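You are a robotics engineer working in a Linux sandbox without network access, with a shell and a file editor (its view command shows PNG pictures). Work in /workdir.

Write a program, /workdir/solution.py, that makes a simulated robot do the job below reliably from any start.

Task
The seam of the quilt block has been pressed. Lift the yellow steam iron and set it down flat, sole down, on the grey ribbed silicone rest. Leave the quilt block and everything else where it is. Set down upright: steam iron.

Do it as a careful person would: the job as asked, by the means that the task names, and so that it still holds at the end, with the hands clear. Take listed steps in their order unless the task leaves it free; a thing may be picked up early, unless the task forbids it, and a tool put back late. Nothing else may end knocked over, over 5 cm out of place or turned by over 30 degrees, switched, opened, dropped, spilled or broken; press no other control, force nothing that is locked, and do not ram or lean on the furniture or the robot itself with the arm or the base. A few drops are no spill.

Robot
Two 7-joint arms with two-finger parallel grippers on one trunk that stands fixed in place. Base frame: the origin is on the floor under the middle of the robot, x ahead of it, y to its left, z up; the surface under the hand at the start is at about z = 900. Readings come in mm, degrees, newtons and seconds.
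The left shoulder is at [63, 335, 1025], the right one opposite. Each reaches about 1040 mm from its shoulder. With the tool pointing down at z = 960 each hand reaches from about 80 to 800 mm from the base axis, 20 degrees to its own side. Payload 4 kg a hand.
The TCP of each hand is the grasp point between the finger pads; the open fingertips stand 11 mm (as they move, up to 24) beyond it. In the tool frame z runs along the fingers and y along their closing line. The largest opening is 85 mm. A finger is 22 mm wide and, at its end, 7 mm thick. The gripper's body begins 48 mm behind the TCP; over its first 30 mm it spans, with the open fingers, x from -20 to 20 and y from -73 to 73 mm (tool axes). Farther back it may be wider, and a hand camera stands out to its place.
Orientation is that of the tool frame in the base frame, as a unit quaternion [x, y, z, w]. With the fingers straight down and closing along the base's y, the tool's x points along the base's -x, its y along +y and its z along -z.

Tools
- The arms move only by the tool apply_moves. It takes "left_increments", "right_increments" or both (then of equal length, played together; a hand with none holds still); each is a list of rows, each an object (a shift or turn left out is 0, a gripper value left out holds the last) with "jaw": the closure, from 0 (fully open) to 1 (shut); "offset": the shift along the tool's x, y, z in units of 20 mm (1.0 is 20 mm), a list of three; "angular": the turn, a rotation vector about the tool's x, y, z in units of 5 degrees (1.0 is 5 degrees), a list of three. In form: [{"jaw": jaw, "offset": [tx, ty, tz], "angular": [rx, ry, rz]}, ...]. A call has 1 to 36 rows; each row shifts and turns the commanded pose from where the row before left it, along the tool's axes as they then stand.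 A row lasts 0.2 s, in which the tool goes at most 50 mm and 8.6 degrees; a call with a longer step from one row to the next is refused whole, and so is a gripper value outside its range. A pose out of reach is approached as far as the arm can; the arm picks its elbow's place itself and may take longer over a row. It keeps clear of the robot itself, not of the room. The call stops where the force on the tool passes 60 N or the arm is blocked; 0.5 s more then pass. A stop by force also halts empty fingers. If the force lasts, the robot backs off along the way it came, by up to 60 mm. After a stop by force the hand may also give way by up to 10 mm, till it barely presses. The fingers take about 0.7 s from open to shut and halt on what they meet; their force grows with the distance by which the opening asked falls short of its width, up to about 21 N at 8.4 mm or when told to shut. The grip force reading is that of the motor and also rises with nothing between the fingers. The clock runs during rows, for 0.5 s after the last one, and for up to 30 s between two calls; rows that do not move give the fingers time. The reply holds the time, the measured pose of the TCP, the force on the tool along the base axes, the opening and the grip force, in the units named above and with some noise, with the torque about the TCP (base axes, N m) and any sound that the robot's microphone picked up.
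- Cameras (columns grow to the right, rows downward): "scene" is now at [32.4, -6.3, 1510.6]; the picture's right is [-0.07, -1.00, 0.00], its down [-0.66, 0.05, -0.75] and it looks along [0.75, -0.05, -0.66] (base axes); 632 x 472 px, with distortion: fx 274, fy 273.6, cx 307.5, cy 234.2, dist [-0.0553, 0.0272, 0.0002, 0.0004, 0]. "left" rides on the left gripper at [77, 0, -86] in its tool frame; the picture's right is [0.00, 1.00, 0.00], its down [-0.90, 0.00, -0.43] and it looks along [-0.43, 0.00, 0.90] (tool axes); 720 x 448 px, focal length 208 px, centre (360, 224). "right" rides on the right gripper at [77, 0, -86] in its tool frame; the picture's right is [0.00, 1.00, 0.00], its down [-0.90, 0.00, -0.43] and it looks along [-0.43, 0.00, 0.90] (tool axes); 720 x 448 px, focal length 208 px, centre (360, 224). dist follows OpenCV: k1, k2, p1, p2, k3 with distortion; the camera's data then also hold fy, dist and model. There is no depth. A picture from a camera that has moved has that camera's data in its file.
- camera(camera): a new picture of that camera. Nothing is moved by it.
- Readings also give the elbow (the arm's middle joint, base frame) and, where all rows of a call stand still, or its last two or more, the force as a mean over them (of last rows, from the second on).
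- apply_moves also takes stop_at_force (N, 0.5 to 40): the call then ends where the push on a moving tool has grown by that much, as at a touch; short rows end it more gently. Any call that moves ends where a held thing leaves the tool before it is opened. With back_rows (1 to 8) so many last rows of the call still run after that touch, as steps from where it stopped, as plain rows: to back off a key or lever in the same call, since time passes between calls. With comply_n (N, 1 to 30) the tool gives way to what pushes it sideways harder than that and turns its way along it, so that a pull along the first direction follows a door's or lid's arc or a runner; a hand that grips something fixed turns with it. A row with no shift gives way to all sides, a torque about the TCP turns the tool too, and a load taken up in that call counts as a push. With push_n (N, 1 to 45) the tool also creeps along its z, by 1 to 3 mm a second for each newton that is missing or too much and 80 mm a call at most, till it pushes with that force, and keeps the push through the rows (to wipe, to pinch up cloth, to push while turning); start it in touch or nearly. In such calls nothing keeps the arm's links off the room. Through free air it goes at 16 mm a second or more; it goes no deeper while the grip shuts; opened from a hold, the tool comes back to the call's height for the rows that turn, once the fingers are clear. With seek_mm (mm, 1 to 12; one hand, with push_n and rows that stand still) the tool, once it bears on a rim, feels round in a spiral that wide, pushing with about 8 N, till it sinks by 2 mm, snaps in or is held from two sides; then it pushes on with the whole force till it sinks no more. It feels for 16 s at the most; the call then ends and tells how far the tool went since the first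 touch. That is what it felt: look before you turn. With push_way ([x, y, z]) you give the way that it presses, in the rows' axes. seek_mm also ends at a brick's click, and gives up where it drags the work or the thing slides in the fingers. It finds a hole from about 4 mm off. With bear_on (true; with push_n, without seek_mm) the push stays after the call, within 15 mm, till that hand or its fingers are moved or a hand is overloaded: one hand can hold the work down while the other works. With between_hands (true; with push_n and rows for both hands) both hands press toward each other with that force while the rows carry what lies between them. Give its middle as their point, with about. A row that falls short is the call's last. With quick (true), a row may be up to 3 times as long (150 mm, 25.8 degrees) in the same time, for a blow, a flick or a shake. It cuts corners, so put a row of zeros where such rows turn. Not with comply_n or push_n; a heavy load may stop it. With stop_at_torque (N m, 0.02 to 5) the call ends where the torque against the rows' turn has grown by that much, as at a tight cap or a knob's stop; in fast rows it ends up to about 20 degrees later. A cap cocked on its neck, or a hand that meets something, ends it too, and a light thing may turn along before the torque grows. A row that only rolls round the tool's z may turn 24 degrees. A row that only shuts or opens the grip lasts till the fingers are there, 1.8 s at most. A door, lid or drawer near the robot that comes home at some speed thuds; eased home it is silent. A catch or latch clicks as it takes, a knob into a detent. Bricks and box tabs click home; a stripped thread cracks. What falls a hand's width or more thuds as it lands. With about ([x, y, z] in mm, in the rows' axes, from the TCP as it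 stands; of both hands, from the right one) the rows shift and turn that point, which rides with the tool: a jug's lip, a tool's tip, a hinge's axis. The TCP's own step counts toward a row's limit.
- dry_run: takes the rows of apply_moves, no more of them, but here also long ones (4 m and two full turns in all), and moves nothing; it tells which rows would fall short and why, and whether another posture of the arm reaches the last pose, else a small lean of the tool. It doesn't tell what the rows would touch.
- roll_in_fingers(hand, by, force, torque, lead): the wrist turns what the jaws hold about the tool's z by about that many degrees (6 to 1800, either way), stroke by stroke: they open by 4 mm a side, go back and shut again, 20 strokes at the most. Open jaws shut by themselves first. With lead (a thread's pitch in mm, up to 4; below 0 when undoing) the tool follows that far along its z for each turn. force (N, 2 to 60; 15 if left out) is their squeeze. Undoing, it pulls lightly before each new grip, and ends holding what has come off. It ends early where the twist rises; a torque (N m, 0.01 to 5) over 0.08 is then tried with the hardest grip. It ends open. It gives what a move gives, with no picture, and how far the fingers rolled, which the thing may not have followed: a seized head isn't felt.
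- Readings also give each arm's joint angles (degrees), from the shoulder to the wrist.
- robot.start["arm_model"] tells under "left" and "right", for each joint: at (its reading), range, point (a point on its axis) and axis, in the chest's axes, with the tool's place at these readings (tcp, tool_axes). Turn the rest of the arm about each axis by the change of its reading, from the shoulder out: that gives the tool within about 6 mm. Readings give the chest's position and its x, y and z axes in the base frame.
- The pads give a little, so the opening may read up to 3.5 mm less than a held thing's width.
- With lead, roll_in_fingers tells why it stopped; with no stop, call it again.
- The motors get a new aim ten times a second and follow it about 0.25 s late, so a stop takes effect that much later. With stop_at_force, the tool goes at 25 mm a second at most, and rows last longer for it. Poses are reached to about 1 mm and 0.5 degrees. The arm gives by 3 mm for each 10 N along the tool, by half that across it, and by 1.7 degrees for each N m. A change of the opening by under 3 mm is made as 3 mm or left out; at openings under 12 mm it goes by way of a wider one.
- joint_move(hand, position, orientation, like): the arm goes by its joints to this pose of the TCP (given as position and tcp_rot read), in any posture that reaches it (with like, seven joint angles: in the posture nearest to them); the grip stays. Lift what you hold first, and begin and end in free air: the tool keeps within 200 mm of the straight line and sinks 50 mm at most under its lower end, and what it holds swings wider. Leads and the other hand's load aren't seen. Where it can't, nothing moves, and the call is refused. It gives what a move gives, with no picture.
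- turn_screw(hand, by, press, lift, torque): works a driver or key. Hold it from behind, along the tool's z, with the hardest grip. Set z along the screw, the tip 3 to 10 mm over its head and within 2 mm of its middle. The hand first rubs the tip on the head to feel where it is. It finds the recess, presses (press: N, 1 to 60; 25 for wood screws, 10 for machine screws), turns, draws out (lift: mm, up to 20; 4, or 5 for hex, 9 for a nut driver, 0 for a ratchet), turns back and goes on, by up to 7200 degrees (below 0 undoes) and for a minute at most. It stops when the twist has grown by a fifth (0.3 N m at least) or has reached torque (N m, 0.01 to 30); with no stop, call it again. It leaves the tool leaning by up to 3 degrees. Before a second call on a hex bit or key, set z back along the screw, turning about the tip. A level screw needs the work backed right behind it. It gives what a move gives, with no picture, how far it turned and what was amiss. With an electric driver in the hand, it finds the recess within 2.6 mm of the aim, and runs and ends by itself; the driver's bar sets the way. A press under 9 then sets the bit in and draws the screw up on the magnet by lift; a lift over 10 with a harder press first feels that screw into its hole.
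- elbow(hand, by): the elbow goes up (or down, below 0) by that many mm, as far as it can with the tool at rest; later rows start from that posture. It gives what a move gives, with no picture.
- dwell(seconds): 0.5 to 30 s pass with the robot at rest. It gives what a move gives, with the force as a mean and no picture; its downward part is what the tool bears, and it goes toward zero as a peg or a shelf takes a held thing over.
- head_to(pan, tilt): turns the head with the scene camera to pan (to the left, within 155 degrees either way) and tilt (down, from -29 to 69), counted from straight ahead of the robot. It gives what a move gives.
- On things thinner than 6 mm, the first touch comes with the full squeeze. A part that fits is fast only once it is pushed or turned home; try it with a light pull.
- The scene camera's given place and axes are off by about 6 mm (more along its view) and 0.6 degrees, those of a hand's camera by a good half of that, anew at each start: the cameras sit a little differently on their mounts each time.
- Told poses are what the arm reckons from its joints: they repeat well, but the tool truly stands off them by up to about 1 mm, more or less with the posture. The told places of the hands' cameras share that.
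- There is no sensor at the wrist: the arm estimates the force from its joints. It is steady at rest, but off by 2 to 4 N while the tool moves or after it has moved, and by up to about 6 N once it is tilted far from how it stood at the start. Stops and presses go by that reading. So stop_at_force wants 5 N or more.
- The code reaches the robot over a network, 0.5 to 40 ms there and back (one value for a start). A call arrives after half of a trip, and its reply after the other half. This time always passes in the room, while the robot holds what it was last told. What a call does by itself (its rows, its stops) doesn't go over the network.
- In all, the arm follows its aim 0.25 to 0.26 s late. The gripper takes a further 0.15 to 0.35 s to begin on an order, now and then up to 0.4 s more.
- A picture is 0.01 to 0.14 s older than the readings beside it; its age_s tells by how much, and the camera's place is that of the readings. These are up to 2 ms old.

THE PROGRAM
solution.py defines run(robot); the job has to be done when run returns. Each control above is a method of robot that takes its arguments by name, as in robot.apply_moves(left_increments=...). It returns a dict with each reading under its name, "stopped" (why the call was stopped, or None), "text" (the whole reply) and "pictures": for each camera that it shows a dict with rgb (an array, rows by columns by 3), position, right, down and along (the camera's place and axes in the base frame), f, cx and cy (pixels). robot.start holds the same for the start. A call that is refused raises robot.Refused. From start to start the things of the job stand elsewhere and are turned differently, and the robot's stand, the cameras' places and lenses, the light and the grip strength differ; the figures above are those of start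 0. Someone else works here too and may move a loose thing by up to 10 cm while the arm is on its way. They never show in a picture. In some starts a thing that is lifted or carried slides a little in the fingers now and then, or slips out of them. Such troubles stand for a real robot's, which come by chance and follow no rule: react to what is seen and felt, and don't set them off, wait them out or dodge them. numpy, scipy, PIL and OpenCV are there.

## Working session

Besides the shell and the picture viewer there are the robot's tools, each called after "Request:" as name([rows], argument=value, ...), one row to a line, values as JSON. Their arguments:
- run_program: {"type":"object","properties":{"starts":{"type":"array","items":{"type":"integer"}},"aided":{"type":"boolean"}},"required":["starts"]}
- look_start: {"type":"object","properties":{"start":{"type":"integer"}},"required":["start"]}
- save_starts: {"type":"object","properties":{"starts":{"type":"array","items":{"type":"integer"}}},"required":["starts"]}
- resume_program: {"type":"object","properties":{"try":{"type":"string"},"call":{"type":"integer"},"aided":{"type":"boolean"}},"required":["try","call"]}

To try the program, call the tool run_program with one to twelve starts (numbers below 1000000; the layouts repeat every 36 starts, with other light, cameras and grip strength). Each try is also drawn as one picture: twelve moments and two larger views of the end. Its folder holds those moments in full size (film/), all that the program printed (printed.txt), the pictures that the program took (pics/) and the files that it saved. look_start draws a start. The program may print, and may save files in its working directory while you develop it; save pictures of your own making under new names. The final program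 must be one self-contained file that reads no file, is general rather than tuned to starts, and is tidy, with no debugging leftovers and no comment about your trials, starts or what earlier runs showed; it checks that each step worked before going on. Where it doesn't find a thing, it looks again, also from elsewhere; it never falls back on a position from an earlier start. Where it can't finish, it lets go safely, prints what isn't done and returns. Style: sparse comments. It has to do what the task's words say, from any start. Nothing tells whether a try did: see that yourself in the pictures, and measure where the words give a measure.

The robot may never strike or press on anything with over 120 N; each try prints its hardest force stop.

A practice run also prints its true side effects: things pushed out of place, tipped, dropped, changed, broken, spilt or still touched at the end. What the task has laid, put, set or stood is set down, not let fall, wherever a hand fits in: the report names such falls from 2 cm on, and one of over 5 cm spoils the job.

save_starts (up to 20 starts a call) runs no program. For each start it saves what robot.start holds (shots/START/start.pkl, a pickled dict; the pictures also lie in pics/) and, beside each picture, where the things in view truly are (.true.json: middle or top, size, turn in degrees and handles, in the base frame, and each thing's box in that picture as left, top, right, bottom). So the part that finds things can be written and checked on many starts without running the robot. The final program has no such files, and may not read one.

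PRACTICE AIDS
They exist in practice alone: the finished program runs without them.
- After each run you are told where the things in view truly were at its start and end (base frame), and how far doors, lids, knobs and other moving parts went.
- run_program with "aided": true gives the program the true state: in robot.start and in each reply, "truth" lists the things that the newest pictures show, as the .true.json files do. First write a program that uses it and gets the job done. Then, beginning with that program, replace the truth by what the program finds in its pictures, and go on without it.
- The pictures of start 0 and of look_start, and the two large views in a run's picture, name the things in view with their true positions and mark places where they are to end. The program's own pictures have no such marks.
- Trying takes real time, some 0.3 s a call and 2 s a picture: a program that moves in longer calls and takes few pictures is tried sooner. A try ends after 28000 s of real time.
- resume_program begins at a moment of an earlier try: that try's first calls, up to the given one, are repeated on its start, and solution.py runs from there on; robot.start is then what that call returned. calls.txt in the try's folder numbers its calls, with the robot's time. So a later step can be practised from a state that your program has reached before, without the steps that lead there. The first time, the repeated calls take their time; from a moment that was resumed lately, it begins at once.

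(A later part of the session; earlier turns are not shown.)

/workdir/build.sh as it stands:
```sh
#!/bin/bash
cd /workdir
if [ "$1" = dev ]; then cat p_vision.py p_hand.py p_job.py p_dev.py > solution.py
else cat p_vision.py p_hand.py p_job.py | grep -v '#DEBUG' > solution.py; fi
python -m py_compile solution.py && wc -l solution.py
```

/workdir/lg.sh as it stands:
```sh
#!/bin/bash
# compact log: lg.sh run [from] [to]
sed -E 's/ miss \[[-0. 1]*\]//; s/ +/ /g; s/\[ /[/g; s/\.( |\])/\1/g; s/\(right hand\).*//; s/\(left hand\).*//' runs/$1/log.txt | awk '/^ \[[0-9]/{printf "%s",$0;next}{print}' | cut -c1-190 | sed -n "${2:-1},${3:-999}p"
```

```bash
cd /workdir && cat p_vision.py
```

```text
"""Lift the steam iron off the quilt block and set it down flat on its silicone rest.

Lengths are mm, angles degrees. A pose is (x, y, z, yaw, pitch, roll); that of the iron is
taken at the middle of its handle, so a hand with the iron's pose grips it from straight above.
"""
import cv2
import numpy as np
from scipy.optimize import least_squares
from scipy.spatial.transform import Rotation

TABLE_Z = 900.0
REST_Z = TABLE_Z + 6
REST_HALF = np.array([150.0, 72.5])

# The iron in its own axes (to the nose, to the left, up from the sole).
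GRIP = np.array([-19.0, 0, 126])
NOSE, HEEL = np.array([148.0, 0, 0]), np.array([-118.0, 0, 0])
MIDDLE = np.array([12.0, 0, 0])

# Left halves of its convex parts, each with how yellow it looks.
YELLOW, BEIGE, WHITE = 255, 76, 0
BODY = [
    (YELLOW, [(147, 0, 13), (127, 17, 14), (95, 34, 14), (56, 47, 14), (10, 56, 13), (-52, 59, 13),
              (-109, 50, 14), (-142, 39, 12), (-147, 0, 19), (-145, 28, 59), (-148, 0, 65),
              (-61, 0, 78), (46, 0, 80), (108, 12, 68), (-51, 51, 53), (39, 44, 45)]),
    (BEIGE, [(-79, 54, 46), (-30, 54, 42), (29, 50, 41), (71, 38, 44), (42, 10, 76), (-51, 8, 77),
             (-10, 43, 57)])]
POST_AND_DIAL = [
    (YELLOW, [(-140, 29, 54), (-104, 35, 62), (-97, 21, 128), (-108, 21, 142), (-142, 22, 135),
              (-149, 7, 132)]),
    (WHITE, [(-146, 0, 144), (-139, 16, 145), (-124, 20, 149), (-110, 16, 151), (-106, 0, 153),
             (-105, 10, 144), (-123, 20, 141), (-140, 10, 141)])]
HANDLE = [
    (YELLOW, [(-102, 12, 117), (-102, 16, 132), (-40, 15, 126), (45, 12, 116), (45, 13, 128),
              (-40, 6, 137)]),
    (YELLOW, [(14, 17, 128), (47, 22, 128), (69, 16, 115), (82, 19, 65), (61, 16, 77), (40, 18, 112)]),
    (BEIGE, [(-88, 14, 137), (-88, 5, 140), (-30, 11, 135), (-30, 3, 138), (16, 13, 134), (14, 6, 136)]),
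    (WHITE, [(50, 16, 133), (60, 16, 126)]),
    (WHITE, [(20, 16, 142), (25, 20, 142), (37, 16, 139), (21, 19, 133), (36, 18, 134)])]
FILLER_LID = [
    (WHITE, [(77, 0, 113), (78, 17, 111), (92, 24, 109), (110, 16, 104), (113, 0, 102), (113, 7, 74),
             (98, 21, 78), (78, 14, 76)])]
HEEL_LABELS = [(WHITE, [(-149, 17, 66), (-149, 17, 88)]), (WHITE, [(-149, 15, 118), (-149, 15, 132)])]

# The outline of an open finger pad as the hand's camera sees it (tool axes).
PAD_EDGE = [(11, 48, 7.1), (11, 41.1, 7.1), (-11, 43, 11.1), (-11, 42.8, -20)]

MIRROR = np.array([1, -1, 1])
UP = np.array([0.0, 0, 1])


def heading(angle):
    return np.array([np.cos(np.radians(angle)), np.sin(np.radians(angle)), 0.0])


def wrap(angle, period=360):
    return (angle + period / 2) % period - period / 2


def turn_of(pose):
    return Rotation.from_euler('ZXY', [pose[3], -pose[5], -pose[4]], degrees=True).as_matrix()


def point_of(iron, point):
    return iron[:3] + turn_of(iron) @ (point - GRIP)


def plane_grid(xs, ys, z):
    x, y = np.meshgrid(xs, ys)
    return np.dstack([x, y, np.full(x.shape, z)])


class Picture:
    """A white-balanced picture that is read at points of the room."""

    def __init__(self, data):
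        self.data = data
        self.eye = np.array(data['position'], float)
        self.error = (8.0, 8.0) if 'dist' in data else (2.5, 2.5)
        rgb = cv2.GaussianBlur(data['rgb'].astype(np.float32), (0, 0), 0.6)
        some = rgb.reshape(-1, 3)[::7]
        top = some.max(1)
        pale = (top < 250) & (some.min(1) > 0.7 * top)
        pale &= top >= np.median(top[pale])
        cast = np.median(some[pale] / some[pale].mean(1, keepdims=True), 0)
        red, green, blue = (rgb / cast).astype(np.float32).transpose(2, 0, 1)
        white = np.float32(np.percentile(green, 85))
        self.warmth = (red - blue) / (red + 8)
        hue = (green - blue) / np.maximum(red - blue, 1)
        warmth, ochre = (cv2.GaussianBlur(layer, (0, 0), 1.2) for layer in (self.warmth, self.warmth * hue))
        wood = ((warmth > 0.25) & (warmth < 0.44) & (ochre < 0.555 * warmth)).astype(np.uint8)
        wood = cv2.dilate(cv2.medianBlur(wood, 5), np.ones((3, 3)))
        self.yellow = np.clip((self.warmth - 0.1) / 0.35, 0, 1) * np.clip((hue - 0.44) / 0.08, 0, 1)
        self.light = green / white
        self.black = np.clip((0.58 - np.maximum(red, green) / white) / 0.2, 0, 1)
        self.unhidden = ((cv2.erode(red, np.ones((3, 3))) > 0.27 * white) & (wood == 0)).astype(np.float32)

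    def read(self, layer, points):
        d = self.data
        ray = points - self.eye
        depth = np.maximum(ray @ d['along'], 1e-3)
        x, y = np.clip(ray @ d['right'] / depth, -3, 3), np.clip(ray @ d['down'] / depth, -3, 3)
        k1, k2, p1, p2, k3 = d.get('dist', [0] * 5)
        r = x * x + y * y
        gain = 1 + k1 * r + k2 * r ** 2 + k3 * r ** 3
        column = d['f'] * (x * gain + 2 * p1 * x * y + p2 * (r + 2 * x * x)) + d['cx'] - 0.5
        row = d.get('fy', d['f']) * (y * gain + p1 * (r + 2 * y * y) + 2 * p2 * x * y) + d['cy'] - 0.5
        return cv2.remap(layer, column.astype(np.float32), row.astype(np.float32), cv2.INTER_LINEAR)


def mount_error(picture, tcp, axes):
    """How far a hand's camera sits off its told place (tool axes), judged by its open finger pads."""
    edge = np.vstack([np.linspace(*PAD_EDGE[i:i + 2], count + 2)[1:-1] for i, count in enumerate((6, 10, 14))])
    points = np.array([edge, edge * MIRROR])
    error = np.zeros(3)
    for blur in (5, 2.5, 1.2):
        blurred = cv2.GaussianBlur(picture.black, (0, 0), blur)

        def off_edge(shift):
            return picture.read(blurred, tcp + (points - shift) @ axes.T).ravel() - 0.5

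        def slopes(shift):
            return np.transpose([off_edge(shift + d) - off_edge(shift - d) for d in np.eye(3) / 2])

        fit = least_squares(off_edge, error, slopes, loss='soft_l1', f_scale=0.1)
        error = fit.x
    log('   mount', error.round(1), np.median(np.abs(fit.fun)).round(2)) #DEBUG
    return error if np.median(np.abs(fit.fun)) < 0.2 and np.linalg.norm(error) < 20 else np.zeros(3)


class IronView:
    """The part of a picture round a pose of the iron, to be compared with a painting of it."""
    SIZE = 220

    def __init__(self, picture, iron):
        self.eye = picture.eye
        sight = point_of(iron, 70 * UP) - self.eye
        distance = np.linalg.norm(sight)
        right = np.cross(picture.data['down'], sight)
        self.axes = np.array([v / np.linalg.norm(v) for v in (right, np.cross(sight, right), sight)])
        self.focal = np.sqrt(max(distance ** 2 - 1e4, 1e4)) / 2
        ticks = (np.arange(self.SIZE) - (self.SIZE - 1) / 2) / self.focal
        points = self.eye + 100 * plane_grid(ticks, ticks, 1.0) @ self.axes
        self.yellow = picture.read(picture.yellow, points)
        self.unhidden = picture.read(picture.unhidden, points)

    def paint(self, iron):
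        turn = turn_of(iron)
        eye = turn.T @ (self.eye - iron[:3]) + GRIP
        far_side = MIRROR ** int(eye[1] > 0)
        parts = [(tint, half * side) for side in (far_side, far_side * MIRROR) for tint, half in BODY]
        for group in sorted((POST_AND_DIAL + HEEL_LABELS * int(eye[0] < -170), HANDLE, FILLER_LID),
                            key=lambda group: -abs(np.mean(group[0][1], 0)[0] - eye[0])):
            parts += [(tint, np.vstack([half, half * MIRROR])) for tint, half in group]
        canvas = np.zeros((2 * self.SIZE, 2 * self.SIZE), np.uint8)
        for tint, corners in parts:
            seen = (corners - eye) @ (self.axes @ turn).T
            pixels = seen[:, :2] / np.maximum(seen[:, 2:], 5) * 2 * self.focal + self.SIZE - 0.5
            cv2.fillConvexPoly(canvas, cv2.convexHull((pixels * 16).astype(np.int32)), tint, cv2.LINE_AA, 4)
        return cv2.resize(canvas, (self.SIZE, self.SIZE), interpolation=cv2.INTER_AREA) / np.float32(255)

    def misfit(self, iron, blur):
        stride = int(blur)
        difference = (self.paint(iron) - self.yellow) * self.unhidden
        return cv2.GaussianBlur(difference, (0, 0), blur)[::stride, ::stride].ravel()

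    def fit(self, guess, doubt, blurs):
        iron, prior = guess.copy(), 1 / np.array(doubt, float) ** 2
        for blur in blurs:
            steps = blur * np.array([0.5, 0.5, 0.5, 0.3, 0.3, 0.5])
            for _ in range(7):
                misfit = self.misfit(iron, blur)
                slopes = np.array([(self.misfit(iron + d, blur) - self.misfit(iron - d, blur)) / (2 * d.sum())
                                   for d in np.diag(steps)])
                weighted = slopes * int(blur) ** 2 / (1 + (misfit / 0.3) ** 2)
                change = np.linalg.solve(weighted @ slopes.T + np.diag(prior),
                                         weighted @ misfit + prior * (iron - guess))
                iron -= change
                if np.abs(change / steps).max() < 0.15:
                    break
        return iron

    def likeness(self, iron):
        painted = self.paint(iron)
        judged = (cv2.dilate(painted, np.ones((13, 13))) > 0.1) & (self.unhidden > 0.5)
        if painted[judged].sum() < 0.25 * painted.sum() or self.yellow[judged].std() < 0.05:
            return 0.0
        return np.corrcoef(painted[judged], self.yellow[judged])[0, 1]


def track_iron(picture, guess, likeness=0.68, doubt=(10, 10, 10, 5, 5, 3)):
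    """The iron's pose if the picture shows it near the guess, else None."""
    iron = IronView(picture, guess).fit(guess, doubt, (6, 3))
    view = IronView(picture, iron)
    iron = view.fit(iron, doubt, (1.5,))
    return iron if view.likeness(iron) > likeness else None


def search_iron(picture):
    """The iron's pose, wherever it stands on the table, else None."""
    grid = plane_grid(np.arange(150, 1150, 5.0), np.arange(-700, 700, 5.0), TABLE_Z + 80)
    yellow = picture.read(picture.yellow * picture.unhidden, grid)
    blobs = cv2.GaussianBlur(yellow, (0, 0), 14) - cv2.GaussianBlur(yellow, (0, 0), 35)
    for _ in range(4):
        row, column = np.unravel_index(blobs.argmax(), blobs.shape)
        cv2.circle(blobs, (int(column), int(row)), 30, -1, -1)
        guesses = [np.r_[grid[row, column] + 60 * UP, yaw, 0, 0] for yaw in range(-150, 210, 30)]
        view = IronView(picture, guesses[0])
        fits = [view.fit(guess, (20, 20, 3, 10, 0.5, 0.5), (10, 5)) for guess in guesses]
        iron = track_iron(picture, max(fits, key=view.likeness), 0.8)
        if iron is not None:
            return iron
    return None


def mat_and_table(picture, points):
    """How much the points look like the dark grey mat, and like the bare table."""
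    light, grey = picture.read(picture.light, points), np.abs(picture.read(picture.warmth, points)) < 0.13
    light = light / max(np.percentile(light, 85), 0.3)
    return grey * (light > 0.24) * np.clip((0.76 - light) / 0.1, 0, 1), grey * np.clip((light - 0.7) / 0.1, 0, 1)


def search_rest(picture, centre, radius):
    """The likeliest (x, y, yaw) of a dark mat with bare table round it."""
    ticks = np.arange(-radius - 190, radius + 191, 5.0)
    grid = plane_grid(centre[0] + ticks, centre[1] + ticks, REST_Z)
    mat, table = np.float32(mat_and_table(picture, grid))
    local = plane_grid(np.arange(-190, 191, 5.0), np.arange(-190, 191, 5.0), 0.0)
    best, rest = -np.inf, None
    for yaw in range(-180, 0, 3):
        out = np.maximum(np.abs(local @ heading(yaw)) - REST_HALF[0], np.abs(local @ heading(yaw + 90)) - REST_HALF[1])
        rim = np.where(np.abs(out) < 20, -np.sign(out), 0).astype(np.float32)
        score = (cv2.matchTemplate(mat, rim + np.float32(0.2) * (out < 0) - (out > 0) * np.abs(rim), cv2.TM_CCORR)
                 - cv2.matchTemplate(table, (out < 0) + np.float32(0.3) * rim, cv2.TM_CCORR))
        row, column = np.unravel_index(score.argmax(), score.shape)
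        if score[row, column] > best:
            best, rest = score[row, column], np.r_[grid[row + 38, column + 38, :2], yaw]
    return rest


def rest_edges(picture, rest):
    """Points (x, y, side) near the outline of the rest where mat meets table."""
    found = []
    for side in range(4):
        normal, tangent = heading(rest[2] + 90 * side), heading(rest[2] + 90 * side + 90)
        middle = np.r_[rest[:2], REST_Z] + REST_HALF[side % 2] * normal
        if (picture.eye - middle) @ normal > 0:
            middle[2] = TABLE_Z
        span = REST_HALF[1 - side % 2] - 20
        points = middle + plane_grid(np.arange(-24.0, 25), np.arange(-span, span, 5), 0.0) @ [normal, tangent, UP]
        light, warmth = picture.read(picture.light, points), picture.read(picture.warmth, points)
        for line, level, warm in zip(points, light, warmth):
            at = int(np.argmax(level[10:] - level[:-10]))
            inner, outer = level[at], level[at + 10]
            if outer > 0.55 and 0.25 < inner / outer < 0.8 and np.abs(warm[at:at + 11]).max() < 0.15:
                share = np.clip((level[at:at + 11] - inner) / (outer - inner), 0, 1)
                x, y, _ = line[at] + normal * (10.5 - share.sum())
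                found.append((x, y, side))
    return np.array(found).reshape(-1, 3)


def fit_rest(pictures, guess, again=True):
    """The rest's pose near the guess, and how many edge points bear it out on each side."""
    edges = [rest_edges(picture, guess) for picture in pictures]
    owner = np.concatenate([np.full(len(points), i) for i, points in enumerate(edges)])
    points, sides = np.vstack(edges)[:, :2], np.vstack(edges)[:, 2].astype(int)
    doubts = np.array([(*picture.error, 0.008) for picture in pictures])
    sights = np.array([guess[:2] - picture.eye[:2] for picture in pictures])
    sights = (sights / np.linalg.norm(sights, axis=1, keepdims=True))[owner]

    def gaps(values):
        # Each camera may see the table a little shifted, along and across its sight, and scaled.
        errors = (values[3:].reshape(-1, 3) * doubts)[owner]
        shifts = errors[:, :1] * sights + errors[:, 1:2] * sights[:, ::-1] * [-1, 1]
        normals = np.array([heading(values[2] + 90 * side)[:2] for side in range(4)])[sides]
        outward = ((points - shifts - values[:2]) * normals).sum(1)
        return outward - REST_HALF[sides % 2] * (1 + errors[:, 2])

    fit = np.r_[guess, np.zeros(doubts.size)]
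    for width in (10, 6, 4, 3, 2, 2):
        weights = 0.5 / (1 + (gaps(fit) / width) ** 2)
        fit = least_squares(lambda v: np.r_[weights * gaps(v), (v[:3] - guess) / 30, v[3:]], fit).x
    if again:
        return fit_rest(pictures, fit[:3], False)
    log('   fit', np.bincount(sides[np.abs(gaps(fit)) < 3], minlength=4), len(sides), fit[3:].round(1)) #DEBUG
    return fit[:3], np.bincount(sides[np.abs(gaps(fit)) < 3], minlength=4)


def track_rest(pictures, guess):
    """The rest's (x, y, yaw) if it still lies about where it did, else None."""
    rest, support = fit_rest(pictures, guess)
    near = np.linalg.norm((rest - guess)[:2]) < 25 and abs(rest[2] - guess[2]) < 5
    return rest if near and support[::2].sum() >= 8 and support[1::2].sum() >= 24 else None


def find_rest(pictures, centre, radius):
    """The rest's (x, y, yaw), its yaw pointing to the robot's right, else None."""
    for picture in pictures:
        rest, support = fit_rest(pictures, search_rest(picture, centre, radius))
        if support[::2].sum() >= 10 and support[1::2].min() >= 10 and support.sum() >= 55:
            return rest
    return None
```

```bash
cd /workdir && ./build.sh dev
```

```text
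768 solution.py
```

Request:
run_program(starts=[13,31,6,9], aided=true)

```text
start 13: the program ran to its end; ended at 170 s after 185 calls; force stops 0; side effects: none; picture: runs/019_start13/film.png
truly, at the start (base frame, mm): steam iron middle [841.0, -90.0, 997.0], turned 52.0 degrees; silicone iron rest middle [410.0, 214.0, 903.0], turned -161.0 degrees; iron cord middle [619.0, 215.0, 921.0]
truly, at the end (base frame, mm): steam iron middle [407.0, 225.0, 977.0], turned -71.0 degrees; silicone iron rest middle [410.0, 214.0, 903.0], turned -161.0 degrees; iron heat dial middle [367.0, 342.0, 1053.0], turned to 0.0 degrees (shut 0.0, open 210.0); iron filler lid middle [438.0, 139.0, 1012.0], turned to -0.0 degrees (shut 0.0, open 88.0); iron cord middle [524.0, 565.0, 909.0]; iron steam button middle [426.0, 203.0, 1042.0], slid to -0.0 (shut 0.0, open 4.0); iron spray button middle [406.0, 196.0, 1042.0], slid to -0.0 (shut 0.0, open 4.0); sewn centre patches middle [834.0, -31.0, 926.0], its own corners [[800.0, -4.0, 926.0], [810.0, -67.0, 926.0], [868.0, -58.0, 926.0], [857.0, 5.0, 926.0]], 100% lying open; started quilt block middle [852.0, -40.0, 926.0], its own corners [[750.0, 33.0, 926.0], [779.0, -142.0, 926.0], [954.0, -113.0, 930.0], [926.0, 62.0, 926.0]], 100% lying open; sewn leaf patch middle [876.0, -24.0, 926.0], its own corners [[858.0, 5.0, 926.0], [869.0, -58.0, 926.0], [894.0, -54.0, 926.0], [884.0, 10.0, 926.0]], 100% lying open; pressing board middle [885.0, 41.0, 914.0], turned -91.0 degrees; iron plug middle [750.0, 558.0, 955.0], turned 0.0 degrees; checked fabric strip middle [683.0, -332.0, 903.0], its own corners [[638.0, -301.0, 903.0], [638.0, -339.0, 903.0], [729.0, -360.0, 903.0], [728.0, -323.0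, 903.0]], 100% lying open; flowered fabric strip middle [684.0, -337.0, 904.0], its own corners [[639.0, -307.0, 904.0], [640.0, -344.0, 904.0], [730.0, -365.0, 903.0], [729.0, -328.0, 903.0]], 100% lying open; dotted fabric strip middle [686.0, -340.0, 906.0], its own corners [[637.0, -317.0, 906.0], [642.0, -352.0, 903.0], [735.0, -363.0, 904.0], [729.0, -326.0, 903.0]], 100% lying open; leaf print cotton middle [766.0, 419.0, 912.0], its own corners [[711.0, 376.0, 903.0], [737.0, 305.0, 905.0], [881.0, 403.0, 908.0], [768.0, 563.0, 900.0]], 52% lying open
truly, parts that move: thread tension dial turns from -90 (shut) to 90 (open) degrees: -0 at the start, -0 to -0 on the way, -0 at the end; presser foot lever turns from 0 (shut) to 50 (open) degrees: 49.4 at the start, 49.4 to 49.4 on the way, 49.4 at the end; iron heat dial turns from 0 (shut) to 210 (open) degrees: 0 at the start, 0 to 0 on the way, 0 at the end; iron steam button slides from 0 (shut) to 4 (open) mm: -0 at the start, -0 to -0 on the way, -0 at the end; iron spray button slides from 0 (shut) to 4 (open) mm: -0 at the start, -0 to -0 on the way, -0 at the end; iron filler lid turns from 0 (shut) to 88 (open) degrees: -0 at the start, -0 to -0 on the way, -0 at the end; bobbin cover slides from 0 (shut) to 45 (open) mm: 0 at the start, 0 to 0 on the way, 0 at the end; needle bar slides from 0 (shut) to 24 (open) mm: 0.1 at the start, 0.1 to 0.1 on the way, 0.1 at the end
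The iron stands flat on its rest.

start 31: the program ran to its end; ended at 91 s after 50 calls; force stops 0; side effects: none; picture: runs/019_start31/film.png
truly, at the start (base frame, mm): steam iron middle [791.0, -140.0, 997.0], turned 52.0 degrees; silicone iron rest middle [355.0, 145.0, 903.0], turned -143.0 degrees; iron cord middle [569.0, 165.0, 921.0]; iron heat dial middle [714.0, -237.0, 1073.0], turned to 0.0 degrees (shut 0.0, open 210.0)
truly, at the end (base frame, mm): steam iron middle [339.0, 161.0, 977.0], turned -53.0 degrees; silicone iron rest middle [355.0, 145.0, 903.0], turned -143.0 degrees; iron heat dial middle [264.0, 259.0, 1053.0], turned to 0.0 degrees (shut 0.0, open 210.0); iron filler lid middle [394.0, 87.0, 1012.0], turned to -0.0 degrees (shut 0.0, open 88.0); iron steam button middle [363.0, 145.0, 1042.0], slid to -0.0 (shut 0.0, open 4.0); iron cord middle [424.0, 487.0, 916.0]; iron spray button middle [347.0, 132.0, 1042.0], slid to -0.0 (shut 0.0, open 4.0); sewn centre patches middle [783.0, -81.0, 926.0], its own corners [[749.0, -55.0, 926.0], [760.0, -118.0, 926.0], [817.0, -108.0, 926.0], [807.0, -45.0, 926.0]], 100% lying open; started quilt block middle [802.0, -91.0, 926.0], its own corners [[700.0, -17.0, 926.0], [729.0, -193.0, 926.0], [904.0, -164.0, 930.0], [875.0, 11.0, 926.0]], 100% lying open; sewn leaf patch middle [826.0, -75.0, 926.0], its own corners [[808.0, -45.0, 926.0], [818.0, -108.0, 926.0], [844.0, -104.0, 926.0], [833.0, -41.0, 926.0]], 100% lying open; pressing board middle [834.0, -10.0, 914.0], turned -91.0 degrees; checked fabric strip middle [633.0, -382.0, 903.0], its own corners [[588.0, -351.0, 903.0], [588.0, -389.0, 903.0], [679.0, -410.0, 903.0], [678.0, -373.0, 903.0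]], 100% lying open; flowered fabric strip middle [634.0, -387.0, 904.0], its own corners [[589.0, -357.0, 904.0], [590.0, -394.0, 904.0], [680.0, -415.0, 903.0], [679.0, -378.0, 903.0]], 100% lying open; dotted fabric strip middle [636.0, -390.0, 906.0], its own corners [[587.0, -367.0, 906.0], [592.0, -402.0, 903.0], [685.0, -413.0, 904.0], [679.0, -376.0, 903.0]], 100% lying open
truly, parts that move: iron heat dial turns from 0 (shut) to 210 (open) degrees: 0 at the start, 0 to 0 on the way, 0 at the end; thread tension dial turns from -90 (shut) to 90 (open) degrees: -0 at the start, -0 to -0 on the way, -0 at the end; presser foot lever turns from 0 (shut) to 50 (open) degrees: 49.4 at the start, 49.4 to 49.4 on the way, 49.4 at the end; needle bar slides from 0 (shut) to 24 (open) mm: 0.1 at the start, 0.1 to 0.1 on the way, 0.1 at the end; bobbin cover slides from 0 (shut) to 45 (open) mm: 0 at the start, 0 to 0 on the way, 0 at the end; iron spray button slides from 0 (shut) to 4 (open) mm: -0 at the start, -0 to -0 on the way, -0 at the end; iron steam button slides from 0 (shut) to 4 (open) mm: -0 at the start, -0 to -0 on the way, -0 at the end; iron filler lid turns from 0 (shut) to 88 (open) degrees: -0 at the start, -0 to -0 on the way, -0 at the end
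The iron stands flat on its rest.

start 6: the program ran to its end; ended at 88 s after 50 calls; force stops 0; side effects: none; picture: runs/019_start6/film.png
truly, at the start (base frame, mm): steam iron middle [841.0, -140.0, 997.0], turned 52.0 degrees; silicone iron rest middle [418.0, 181.0, 903.0], turned 27.0 degrees; iron heat dial middle [764.0, -237.0, 1073.0], turned to 0.0 degrees (shut 0.0, open 210.0); checked fabric strip middle [683.0, -382.0, 903.0], its own corners [[638.0, -351.0, 903.0], [638.0, -389.0, 903.0], [729.0, -410.0, 903.0], [728.0, -373.0, 903.0]], 100% lying open; iron cord middle [619.0, 165.0, 921.0]; flowered fabric strip middle [685.0, -387.0, 904.0], its own corners [[639.0, -357.0, 904.0], [640.0, -394.0, 904.0], [730.0, -415.0, 903.0], [729.0, -378.0, 903.0]], 100% lying open; dotted fabric strip middle [686.0, -390.0, 906.0], its own corners [[637.0, -366.0, 906.0], [643.0, -402.0, 903.0], [735.0, -413.0, 904.0], [729.0, -376.0, 903.0]], 100% lying open; iron steam button middle [850.0, -112.0, 1063.0], slid to -0.0 (shut 0.0, open 4.0); pale dotted fabric strip middle [683.0, -467.0, 903.0], its own corners [[630.0, -433.0, 903.0], [628.0, -470.0, 903.0], [737.0, -498.0, 903.0], [738.0, -461.0, 903.0]], 100% lying open; pale flowered fabric strip middle [685.0, -471.0, 904.0], its own corners [[628.0, -444.0, 904.0], [631.0, -481.0, 903.0], [742.0, -495.0, 903.0], [739.0, -458.0, 903.0]], 100% lying open
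truly, at the end (base frame, mm): steam iron middle [411.0, 190.0, 977.0], turned -63.0 degrees; silicone iron rest middle [418.0, 181.0, 903.0], turned 27.0 degrees; iron heat dial middle [355.0, 300.0, 1053.0], turned to 0.0 degrees (shut 0.0, open 210.0); iron filler lid middle [453.0, 108.0, 1012.0], turned to -0.0 degrees (shut 0.0, open 88.0); iron cord middle [527.0, 411.0, 922.0]; iron steam button middle [433.0, 170.0, 1042.0], slid to -0.0 (shut 0.0, open 4.0); iron spray button middle [414.0, 161.0, 1042.0], slid to -0.0 (shut 0.0, open 4.0); sewn centre patches middle [834.0, -81.0, 926.0], its own corners [[800.0, -54.0, 926.0], [810.0, -117.0, 926.0], [868.0, -108.0, 926.0], [857.0, -45.0, 926.0]], 100% lying open; started quilt block middle [853.0, -90.0, 926.0], its own corners [[750.0, -17.0, 926.0], [779.0, -193.0, 926.0], [954.0, -163.0, 930.0], [926.0, 12.0, 926.0]], 100% lying open; sewn leaf patch middle [877.0, -74.0, 926.0], its own corners [[858.0, -45.0, 926.0], [869.0, -108.0, 926.0], [895.0, -104.0, 926.0], [884.0, -40.0, 926.0]], 100% lying open; pressing board middle [885.0, -10.0, 914.0], turned -91.0 degrees; iron plug middle [750.0, 508.0, 955.0], turned 0.0 degrees; checked fabric strip middle [683.0, -382.0, 903.0], its own corners [[638.0, -351.0, 903.0], [638.0, -389.0, 903.0], [729.0, -410.0, 903.0], [728.0, -373.0, 903.0]], 100% lying open; flowered fabric strip middle [685.0, -387.0, 904.0], its own corners [[639.0, -357.0, 904.0], [640.0, -394.0, 904.0], [730.0, -415.0, 903.0], [729.0, -378.0, 903.0]], 100% lying open; dotted fabric strip middle [686.0, -390.0, 906.0], its own corners [[637.0, -366.0, 906.0], [643.0, -402.0, 903.0], [735.0, -413.0, 904.0], [729.0, -376.0, 903.0]], 100% lying open
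truly, parts that move: iron heat dial turns from 0 (shut) to 210 (open) degrees: 0 at the start, 0 to 0 on the way, 0 at the end; iron steam button slides from 0 (shut) to 4 (open) mm: -0 at the start, -0 to -0 on the way, -0 at the end; thread tension dial turns from -90 (shut) to 90 (open) degrees: -0 at the start, -0 to -0 on the way, -0 at the end; presser foot lever turns from 0 (shut) to 50 (open) degrees: 49.4 at the start, 49.4 to 49.4 on the way, 49.4 at the end; needle bar slides from 0 (shut) to 24 (open) mm: 0.1 at the start, 0.1 to 0.1 on the way, 0.1 at the end; iron spray button slides from 0 (shut) to 4 (open) mm: -0 at the start, -0 to -0 on the way, -0 at the end; iron filler lid turns from 0 (shut) to 88 (open) degrees: -0 at the start, -0 to -0 on the way, -0 at the end; bobbin cover slides from 0 (shut) to 45 (open) mm: 0 at the start, 0 to 0 on the way, 0 at the end
The iron stands flat on its rest.

start 9: the program ran to its end; ended at 88 s after 45 calls; force stops 0; side effects: none; picture: runs/019_start9/film.png
truly, at the start (base frame, mm): steam iron middle [841.0, -90.0, 997.0], turned 52.0 degrees; silicone iron rest middle [380.0, 218.0, 903.0], turned 176.0 degrees; iron cord middle [619.0, 215.0, 921.0]; checked fabric strip middle [683.0, -332.0, 903.0], its own corners [[638.0, -301.0, 903.0], [638.0, -339.0, 903.0], [729.0, -360.0, 903.0], [728.0, -323.0, 903.0]], 100% lying open; flowered fabric strip middle [684.0, -337.0, 904.0], its own corners [[639.0, -307.0, 904.0], [640.0, -344.0, 904.0], [730.0, -365.0, 903.0], [729.0, -328.0, 903.0]], 100% lying open; dotted fabric strip middle [686.0, -340.0, 906.0], its own corners [[637.0, -317.0, 906.0], [642.0, -352.0, 903.0], [735.0, -363.0, 904.0], [729.0, -326.0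, 903.0]], 100% lying open; iron steam button middle [850.0, -62.0, 1063.0], slid to -0.0 (shut 0.0, open 4.0); iron spray button middle [866.0, -75.0, 1063.0], slid to -0.0 (shut 0.0, open 4.0); pale dotted fabric strip middle [683.0, -417.0, 903.0], its own corners [[629.0, -383.0, 903.0], [628.0, -420.0, 903.0], [737.0, -449.0, 903.0], [738.0, -411.0, 903.0]], 100% lying open; pale flowered fabric strip middle [685.0, -421.0, 904.0], its own corners [[627.0, -394.0, 904.0], [631.0, -431.0, 903.0], [742.0, -446.0, 903.0], [739.0, -408.0, 903.0]], 100% lying open; plain fabric strip middle [686.0, -425.0, 905.0], its own corners [[628.0, -401.0, 907.0], [632.0, -436.0, 903.0], [744.0, -448.0, 903.0], [740.0, -411.0, 904.0]], 100% lying open
truly, at the end (base frame, mm): steam iron middle [384.0, 228.0, 977.0], turned -95.0 degrees; silicone iron rest middle [380.0, 218.0, 903.0], turned 176.0 degrees; iron heat dial middle [395.0, 351.0, 1053.0], turned to 0.0 degrees (shut 0.0, open 210.0); iron cord middle [550.0, 425.0, 921.0]; iron filler lid middle [375.0, 137.0, 1012.0], turned to -0.0 degrees (shut 0.0, open 88.0); iron steam button middle [392.0, 200.0, 1042.0], slid to -0.0 (shut 0.0, open 4.0); iron spray button middle [371.0, 202.0, 1042.0], slid to -0.0 (shut 0.0, open 4.0); iron plug middle [750.0, 558.0, 955.0], turned 0.0 degrees; leaf print cotton middle [766.0, 419.0, 912.0], its own corners [[711.0, 376.0, 903.0], [737.0, 305.0, 905.0], [881.0, 403.0, 908.0], [768.0, 563.0, 900.0]], 52% lying open; checked fabric strip middle [683.0, -332.0, 903.0], its own corners [[638.0, -301.0, 903.0], [638.0, -339.0, 903.0], [729.0, -360.0, 903.0], [728.0, -323.0, 903.0]], 100% lying open; flowered fabric strip middle [684.0, -337.0, 904.0], its own corners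 [[639.0, -307.0, 904.0], [640.0, -344.0, 904.0], [730.0, -365.0, 903.0], [729.0, -328.0, 903.0]], 100% lying open; dotted fabric strip middle [686.0, -340.0, 906.0], its own corners [[637.0, -317.0, 906.0], [642.0, -352.0, 903.0], [735.0, -363.0, 904.0], [729.0, -326.0, 903.0]], 100% lying open; sewn centre patches middle [833.0, -31.0, 926.0], its own corners [[799.0, -5.0, 926.0], [810.0, -68.0, 926.0], [867.0, -58.0, 926.0], [857.0, 5.0, 926.0]], 100% lying open
truly, parts that move: iron steam button slides from 0 (shut) to 4 (open) mm: -0 at the start, -0 to -0 on the way, -0 at the end; iron spray button slides from 0 (shut) to 4 (open) mm: -0 at the start, -0 to -0 on the way, -0 at the end; thread tension dial turns from -90 (shut) to 90 (open) degrees: -0 at the start, -0 to -0 on the way, -0 at the end; presser foot lever turns from 0 (shut) to 50 (open) degrees: 49.4 at the start, 49.4 to 49.4 on the way, 49.4 at the end; iron heat dial turns from 0 (shut) to 210 (open) degrees: 0 at the start, 0 to 0 on the way, 0 at the end; iron filler lid turns from 0 (shut) to 88 (open) degrees: -0 at the start, -0 to -0 on the way, -0 at the end; bobbin cover slides from 0 (shut) to 45 (open) mm: 0 at the start, 0 to 0 on the way, 0 at the end
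The iron stands flat on its rest.
```

```bash
cd /workdir && ./lg.sh 019_start13 | cut -c1-170 | head -150
```

```text
 mount [1.8 -5.2 4.1] 0.06
 mount [2.4 0.2 -3.9] 0.1
 move left 4.5 [440 410 1150 -90 45 -15] F [0.6, -2.6, 2.6] w 85.3 [551 101 20] 
 move right 8.8 [440 -410 1150 90 45 15] F [-1.4, 1.6, 0.1] w 85.3 [552 102 20] 
 [1 scene] fit [21 52 21 48] 142 [0 0 -0.8]
found rest [411 217 -71] resterr [0.7 3.2 -0.3]
 [2 scene]found iron [838 -105 1045 52 0 -0] ironerr [5.3 -6.5 -7.4 -0 0.4 -0.5] tilt 0
 move left 15.8 [406 512 1151 -71 45 -15] F [1.2, -2.1, 3.5] w 85.3 [546 100 20] 
 move right 20.0 [796 -136 1129 52 30 9] miss [0 -1 2 -0 0 -0] F [-1.1, -0.1, 1.1] w 85.3 [716 78 37] 
 [3 right] sight True [828 -105 1052 52 1 0] ironerr [-1.3 0.9 -0.5 -0.4 0.6 0.1] tilt 0
 move right 21.4 [803 -124 1099 52 30 8] F [0.0, -0.4, 0.4] w 85.3 [712 75 37] 
 move right 24.3 [829 -106 1047 51 30 8] F [-1.1, -0.7, 1.2] w 85.3 [714 70 39] 
 [4 right] sight True [826 -106 1052 51 1 -0] ironerr [-3.1 1.7 -0.2 -0.5 1 -0.1] tilt 0
 move right 31.1 [718 -104 1068 51 29 8] miss [-0 1 -2 -0 -0 -0] F [-0.1, -0.4, -15.6] w 33.7 [630 56 33] 
 move right 38.9 [559 -246 1072 -69 8 8] miss [-0 -0 4 0 0 -0] F [-0.8, -1.0, -15.1] w 33.7 [643 96 27] 
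 move right 42.2 [564 -266 1068 -98 -12 8] F [-0.3, 0.4, -14.3] w 33.3 [634 93 27] 
 [5 scene] [6 right] held True (array([564., -270., 1077., -101., -12., 0]), array([-2., -1., -10])) ironerr [-3.4 -0.2 0.7 -0.6 0.1 1 ] tilt 13
 [7 scene] [8 left] align [4.3 -2.4 -6.1 0.2 -0 0.3]
 align None
 fit [42 104 42 97] 285 [0.5 0.1 0.4 0.2 -0.1 -1.5]
 rest [408 221 -71] resterr [-1.5 6.6 -0.1]
 level -27.0 -27.3
 move right 44.8 [564 -266 1068 -98 -40 8] F [-1.0, 0.7, -13.8] w 33.3 [592 89 26] 
 [9 scene] [10 right] held True (array([564., -277., 1081., -101., -12., 0]), array([-8., -2., -15])) ironerr [-3.8 -0.6 2.7 -0.5 0 -1 ] tilt 12
 level -27.0 0.5
over [399 243 1017 -70 -28 8] short 15.0 miss [-165 509 -36 28 12 -0]
 move right 53.0 [549 151 1024 -98 -27 8] miss [-0 2 -8 0 1 1] F [-0.3, -0.8, -15.6] w 33.7 [667 73 35] 
 move right 58.0 [401 244 1029 -70 -27 8] miss [2 1 -3 -0 1 1] F [-0.4, 0.1, -14.7] w 33.7 [683 83 35] 
 [11 scene] [12 right] held True (array([404., 237., 1042., -72., -3., -1]), array([-6., -1., -14])) ironerr [-4.3 -0.4 2.5 -0.3 -0.2 0.4] tilt 2
 [13 scene] [14 left] align [3.3 -0 -1.4 -0 0 0 ]
 align [-0.8 2.4 7.5 0.3 1.5 1.8]
 fit [21 56 23 60] 168 [0.1 -0.1 -0 -0.3 -0.1 -2 ]
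 rest [409 218 -71] resterr [-0.8 4.2 -0.5]
 level -27.0 -2.6
 move right 60.3 [400 243 1064 -70 -30 8] miss [-1 -1 -2 -0 -0 -0] F [-0.9, 1.5, -16.3] w 33.7 [687 85 34] 
 [15 scene] [16 right] held True (array([403., 236., 1077., -73., -5., -2]), array([-7., -1., -13])) ironerr [-4.2 -1.1 2.3 -0.5 -0.5 -0.4] tilt 5
 level -27.0 -2.6
 move right 61.4 [399 244 1068 -70 -32 8] miss [-1 1 2 0 0 -0] F [-1.1, -0.2, -15.2] w 33.7 [680 83 34] 
 [17 scene] [18 right] held True (array([403., 236., 1080., -73., -8., -1]), array([-7., -2., -13])) ironerr [-4.2 -1.4 2.5 -1 -0.9 -0.5] tilt 8
 level -27.0 -2.8
 move right 62.5 [400 243 1067 -70 -35 8] F [-1.3, 0.5, -15.6] w 33.7 [670 80 34] 
 [19 scene] [20 right] held True (array([403., 235., 1078., -74., -10., -1]), array([-6., -1., -12])) ironerr [-4.2 -1 1.3 -1.1 -0 -1.1] tilt 10
 level -27.0 -2.1
 move right 63.9 [400 243 1068 -70 -37 8] F [-2.0, 1.1, -14.0] w 33.7 [662 78 33] 
 [21 scene] [22 right] held True (array([403., 234., 1079., -74., -12., -1]), array([-7., -1., -13])) ironerr [-4.3 -0.8 2.6 -1.1 -0.7 -0.4] tilt 12
over [402 234 1019 -70 -25 9] short 20.0 miss [0 -11 -34 1 12 2]
 move right 66.1 [400 233 1034 -70 -25 10] F [-0.9, 0.2, -14.1] w 33.7 [690 87 35] 
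 [23 scene] [24 right] held True (array([402., 227., 1047., -72., -2., 0]), array([-6., -1., -13])) ironerr [-4.4 -0.8 2.1 -0.7 -0.5 0.1] tilt 2
 [25 scene] [26 left] align [3.5 -0.5 -0.7 -0 -0 -0.1]
 align [-0.2 1.7 5.9 0 1.5 1.8]
 fit [11 53 27 49] 152 [0.4 -0.1 -0.1 -0 -0.2 -0.4]
 rest [408 218 -71] resterr [-2.2 3.6 -0.3]
 level -27.0 -4.3
 move right 68.3 [400 233 1066 -70 -29 10] F [0.4, 1.3, -14.7] w 33.7 [691 89 34] 
 [27 scene] [28 right] held True (array([403., 226., 1076., -72., -6., 0]), array([-6., -1., -11])) ironerr [-4.4 -1 1.1 -0.4 0.1 -0.1] tilt 6
 level -27.0 -4.3
 move right 69.5 [399 233 1066 -70 -33 10] F [-1.2, 0.5, -14.8] w 33.7 [677 84 34] 
 [29 scene] [30 right] held True (array([403., 226., 1078., -73., -10., 0]), array([-6., -1., -13])) ironerr [-4.8 -0.8 2.4 -0.2 -0 -0.2] tilt 10
 level -27.0 -4.4
 move right 70.6 [400 233 1066 -70 -38 10] F [-1.7, 1.2, -14.6] w 33.7 [662 80 33] 
 [31 scene] [32 right] held True (array([403., 224., 1077., -74., -14., 1]), array([-6., -1., -13])) ironerr [-4.6 -1 2.4 -0.8 -0.9 -0.2] tilt 14
 level -27.0 -3.8
 move right 71.6 [400 232 1065 -70 -42 10] F [-1.3, 0.2, -15.5] w 33.7 [648 77 33] 
 [33 scene] [34 right] held True (array([404., 222., 1076., -73., -15., 0]), array([-7., -1., -14])) ironerr [-3.8 -1.3 2.5 -0.3 -1 -1.1] tilt 14
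over [400 234 1018 -70 -26 10] short 20.0 miss [0 2 -31 -1 15 0]
 move right 74.0 [400 235 1034 -70 -26 10] F [-0.6, 1.1, -15.0] w 33.7 [687 86 35] 
 [35 scene] [36 right] held True (array([404., 229., 1046., -72., -3., 1]), array([-7., -1., -12])) ironerr [-4.3 -1.6 2.4 -0.6 -0.1 -1.2] tilt 3
 [37 scene] [38 left] align [2.8 0 0.4 0 -0.2 -0.3]
 align [-0.7 2 6.6 0.2 1.5 1.6]
 fit [12 51 26 50] 152 [0.3 -0.1 -0.4 -0.1 -0.1 -0 ]
 rest [408 217 -71] resterr [-1.9 3 -0.3]
 level -27.0 -3.4
 move right 76.3 [400 235 1066 -70 -30 10] F [-0.8, 0.5, -15.1] w 33.7 [689 88 34] 
 [39 scene] [40 right] held True (array([403., 228., 1078., -72., -6., 0]), array([-6., -1., -12])) ironerr [-4.4 -0.9 2 -0.1 -0.7 -0.3] tilt 6
 level -27.0 -3.4
 move right 77.4 [400 235 1067 -70 -33 10] F [-0.2, 0.8, -14.1] w 33.7 [678 84 34] 
 [41 scene] [42 right] held True (array([404., 227., 1078., -73., -9., 1]), array([-6., -1., -13])) ironerr [-4.1 -0.7 2.3 -0.8 -0.4 -0.4] tilt 9
 level -27.0 -3.5
 move right 78.5 [399 235 1066 -70 -36 10] F [-1.1, 0.8, -14.6] w 33.7 [665 80 33] 
 [43 scene] [44 right] held True (array([403., 226., 1078., -74., -13., 1]), array([-6., -1., -13])) ironerr [-4.3 -0.6 2.4 -0.7 -0.5 -0.2] tilt 12
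 level -27.0 -3.3
 move right 79.5 [401 235 1066 -70 -40 10] F [-1.4, 0.6, -14.1] w 33.7 [654 78 33] 
 [45 scene] [46 right] held True (array([405., 226., 1078., -74., -15., 1]), array([-7., -1., -14])) ironerr [-4 -1.5 3.3 -0.9 -2.1 -0.9] tilt 14
over [399 238 1018 -70 -25 10] short 15.0 miss [-4 0 -33 0 15 -0]
 move right 81.8 [396 236 1033 -70 -25 9] F [-0.3, 0.5, -14.7] w 33.7 [688 87 34] 
 [47 scene] [48 right] held True (array([399., 230., 1046., -71., -3., 1]), array([-6., -1., -12])) ironerr [-4.3 -0.6 2.6 -0.2 -1.2 0.2] tilt 3
 [49 scene] [50 left] align [3.9 -0.8 -1 0.1 0 -0 ]
 align [0.1 1.9 6.6 -0 1.8 2 ]
 fit [14 57 25 38] 145 [0.4 -0 -0.4 0.1 -0.1 -0.3]
 rest [407 218 -71] resterr [-2.5 3.8 -0.3]
 level -27.0 -5.3
 move right 83.9 [396 235 1065 -70 -30 10] F [-0.9, -0.4, -15.0] w 33.7 [686 87 34] 
 [51 scene] [52 right] held True (array([400., 229., 1075., -73., -7., 1]), array([-6., -1., -11])) ironerr [-4.8 -0.3 0.6 -0.8 -0 -0.5] tilt 8
 level -27.0 -4.7
 move right 85.1 [397 235 1067 -70 -35 10] F [-0.8, 0.4, -15.0] w 33.7 [670 82 33] 
 [53 scene] [54 right] held True (array([400., 227., 1077., -73., -12., 1]), array([-6., -0., -12])) ironerr [-4.6 -1.5 2.4 -1.1 -0.3 -0.8] tilt 12
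 level -27.0 -5.0
 move right 86.5 [397 236 1067 -70 -39 10] F [-1.7, -0.5, -14.2] w 33.7 [654 78 33] 
 [55 scene] [56 right] held True (array([401., 227., 1078., -73., -15., 0]), array([-6., -1., -13])) ironerr [-4.1 -1.6 2.9 -0.4 -1.5 -1.2] tilt 14
 level -27.0 -2.7
 move right 87.7 [396 236 1067 -70 -42 10] F [-1.2, 0.5, -15.0] w 33.7 [643 76 33] 
 [57 scene] [58 right] held True (array([400., 226., 1078., -73., -15., 1]), array([-8., -1., -13])) ironerr [-3.8 -1.2 3.1 -0.3 -0.8 -0.8] tilt 15
over [398 239 1019 -71 -27 10] short 15.0 miss [2 4 -33 -1 15 -0]
 move right 90.1 [398 239 1033 -70 -27 10] F [-1.5, 0.2, -14.0] w 33.7 [683 85 34] 
 [59 scene] [60 right] held True (array([402., 233., 1046., -71., -3., 1]), array([-7., -1., -13])) ironerr [-3.9 -0.7 2.2 -0.4 -0.9 -0.6] tilt 3
 [61 scene] [62 left] align [3.1 -0.4 0.1 0 0 -0.1]
 align [0 1.5 5.5 0.3 1.5 2 ]
 fit [19 54 26 49] 157 [0.5 -0 -0.2 0.1 -0.1 -0.1]
 rest [408 217 -71] resterr [-2.3 3.2 -0.3]
 level -27.0 -2.6
 move right 92.1 [398 240 1066 -70 -30 10] F [-1.7, 0.8, -15.0] w 33.7 [689 87 34] 
 [63 scene] [64 right] held True (array([401., 233., 1078., -72., -6., 1]), array([-7., -1., -13])) ironerr [-4.1 -2.1 1.9 -0.7 -0 -1.6] tilt 5
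 level -27.0 -2.8
 move right 93.3 [398 239 1066 -71 -33 9] F [-0.6, 0.5, -14.8] w 33.7 [678 83 34] 
 [65 scene] [66 right] held True (array([402., 232., 1077., -73., -8., 1]), array([-6., -1., -13])) ironerr [-4.2 -1.5 2.7 -0.8 -0.6 -1.5] tilt 8
 level -27.0 -2.8
 move right 94.5 [399 239 1066 -71 -35 10] F [-0.1, 0.9, -14.9] w 33.7 [671 81 34] 
 [67 scene] [68 right] held True (array([402., 231., 1078., -73., -11., 1]), array([-6., -1., -13])) ironerr [-4.4 -0.8 2.6 -0.9 -0.2 -0.4] tilt 10
 level -27.0 -2.7
 move right 95.6 [398 239 1067 -71 -37 9] F [-0.7, 0.8, -14.3] w 33.7 [661 79 33] 
 [69 scene] [70 right] held True (array([402., 231., 1077., -73., -13., 1]), array([-6., -1., -12])) ironerr [-4.3 -1.2 1.2 -0.4 0.4 -1.1] tilt 13
over [399 238 1020 -71 -25 9] short 15.0 miss [-1 -3 -32 0 13 -0]
 move right 97.8 [396 237 1034 -70 -26 9] F [-1.3, 0.7, -14.3] w 33.7 [685 85 34] 
 [71 scene] [72 right] held True (array([400., 231., 1046., -71., -3., 0]), array([-6., -1., -12])) ironerr [-4.9 -0.5 2.2 -0.3 0.1 -0.6] tilt 3
 [73 scene] [74 left] align [4.3 -0.6 0.9 0.1 0.2 0.2]
 align [0.5 1.9 7.7 -0.1 1.8 2.2]
 fit [14 56 25 46] 153 [0.3 -0 -0.3 0.1 -0.1 -0.1]
 rest [407 218 -71] resterr [-3.3 3.8 -0.2]
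 level -27.0 -4.4
 move right 100.1 [398 236 1066 -70 -29 9] F [-0.4, 0.0, -15.0] w 33.7 [687 87 34] 
 [75 scene] [76 right] held True (array([401., 230., 1077., -72., -6., 0]), array([-6., -1., -11])) ironerr [-4.9 -1.2 1.4 0.2 0.2 -1 ] tilt 6
 level -27.0 -4.1
 move right 101.4 [397 237 1066 -70 -33 9] F [-2.9, 0.8, -14.6] w 33.7 [673 82 34] 
 [77 scene] [78 right] held True (array([400., 229., 1076., -73., -10., 0]), array([-6., -1., -11])) ironerr [-4.2 -1.2 1.7 -0.9 0.1 -0.7] tilt 10
 level -27.0 -4.0
 move right 102.5 [397 237 1067 -70 -37 9] F [-0.4, 0.9, -15.0] w 33.7 [661 79 33] 
 [79 scene] [80 right] held True (array([400., 229., 1076., -73., -13., 1]), array([-6., -1., -11])) ironerr [-4.9 -1.4 1 -1.2 0.4 -1.5] tilt 13
 level -27.0 -2.8
 move right 103.7 [397 236 1066 -71 -40 9] F [-1.8, 0.0, -15.9] w 33.7 [650 76 33] 
 [81 scene] [82 right] held True (array([401., 227., 1077., -74., -15., 0]), array([-6., -1., -13])) ironerr [-4.4 -1 3 -0.7 -0.3 -0.7] tilt 15
over [398 238 1019 -71 -25 9] short 15.0 miss [-2 -0 -32 0 16 0]
 move right 106.3 [395 237 1034 -70 -25 9] F [-1.5, 0.8, -14.9] w 33.7 [686 86 34] 
 [83 scene] [84 right] held True (array([398., 231., 1046., -71., -3., 0]), array([-6., -1., -12])) ironerr [-4.1 -1.4 2.2 -0 -1 -0.8] tilt 3
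 [85 scene] [86 left] align [2.8 -0.3 -0.1 -0.1 0.3 -0.1]
 align [-0.8 1.9 6.2 -0.2 1.7 1.9]
 fit [16 58 24 39] 150 [0.3 -0.1 -0.6 -0.1 -0.1 -0.8]
 rest [409 217 -71] resterr [-1.5 3.4 -0.3]
 level -27.0 -5.1
 move right 108.1 [395 237 1066 -70 -30 9] F [-0.8, 0.1, -14.8] w 33.7 [685 86 34] 
 [87 scene] [88 right] held True (array([398., 230., 1076., -72., -7., 0]), array([-6., -1., -11])) ironerr [-4.6 -1.1 1.5 -1.2 0.1 -1.2] tilt 7
```

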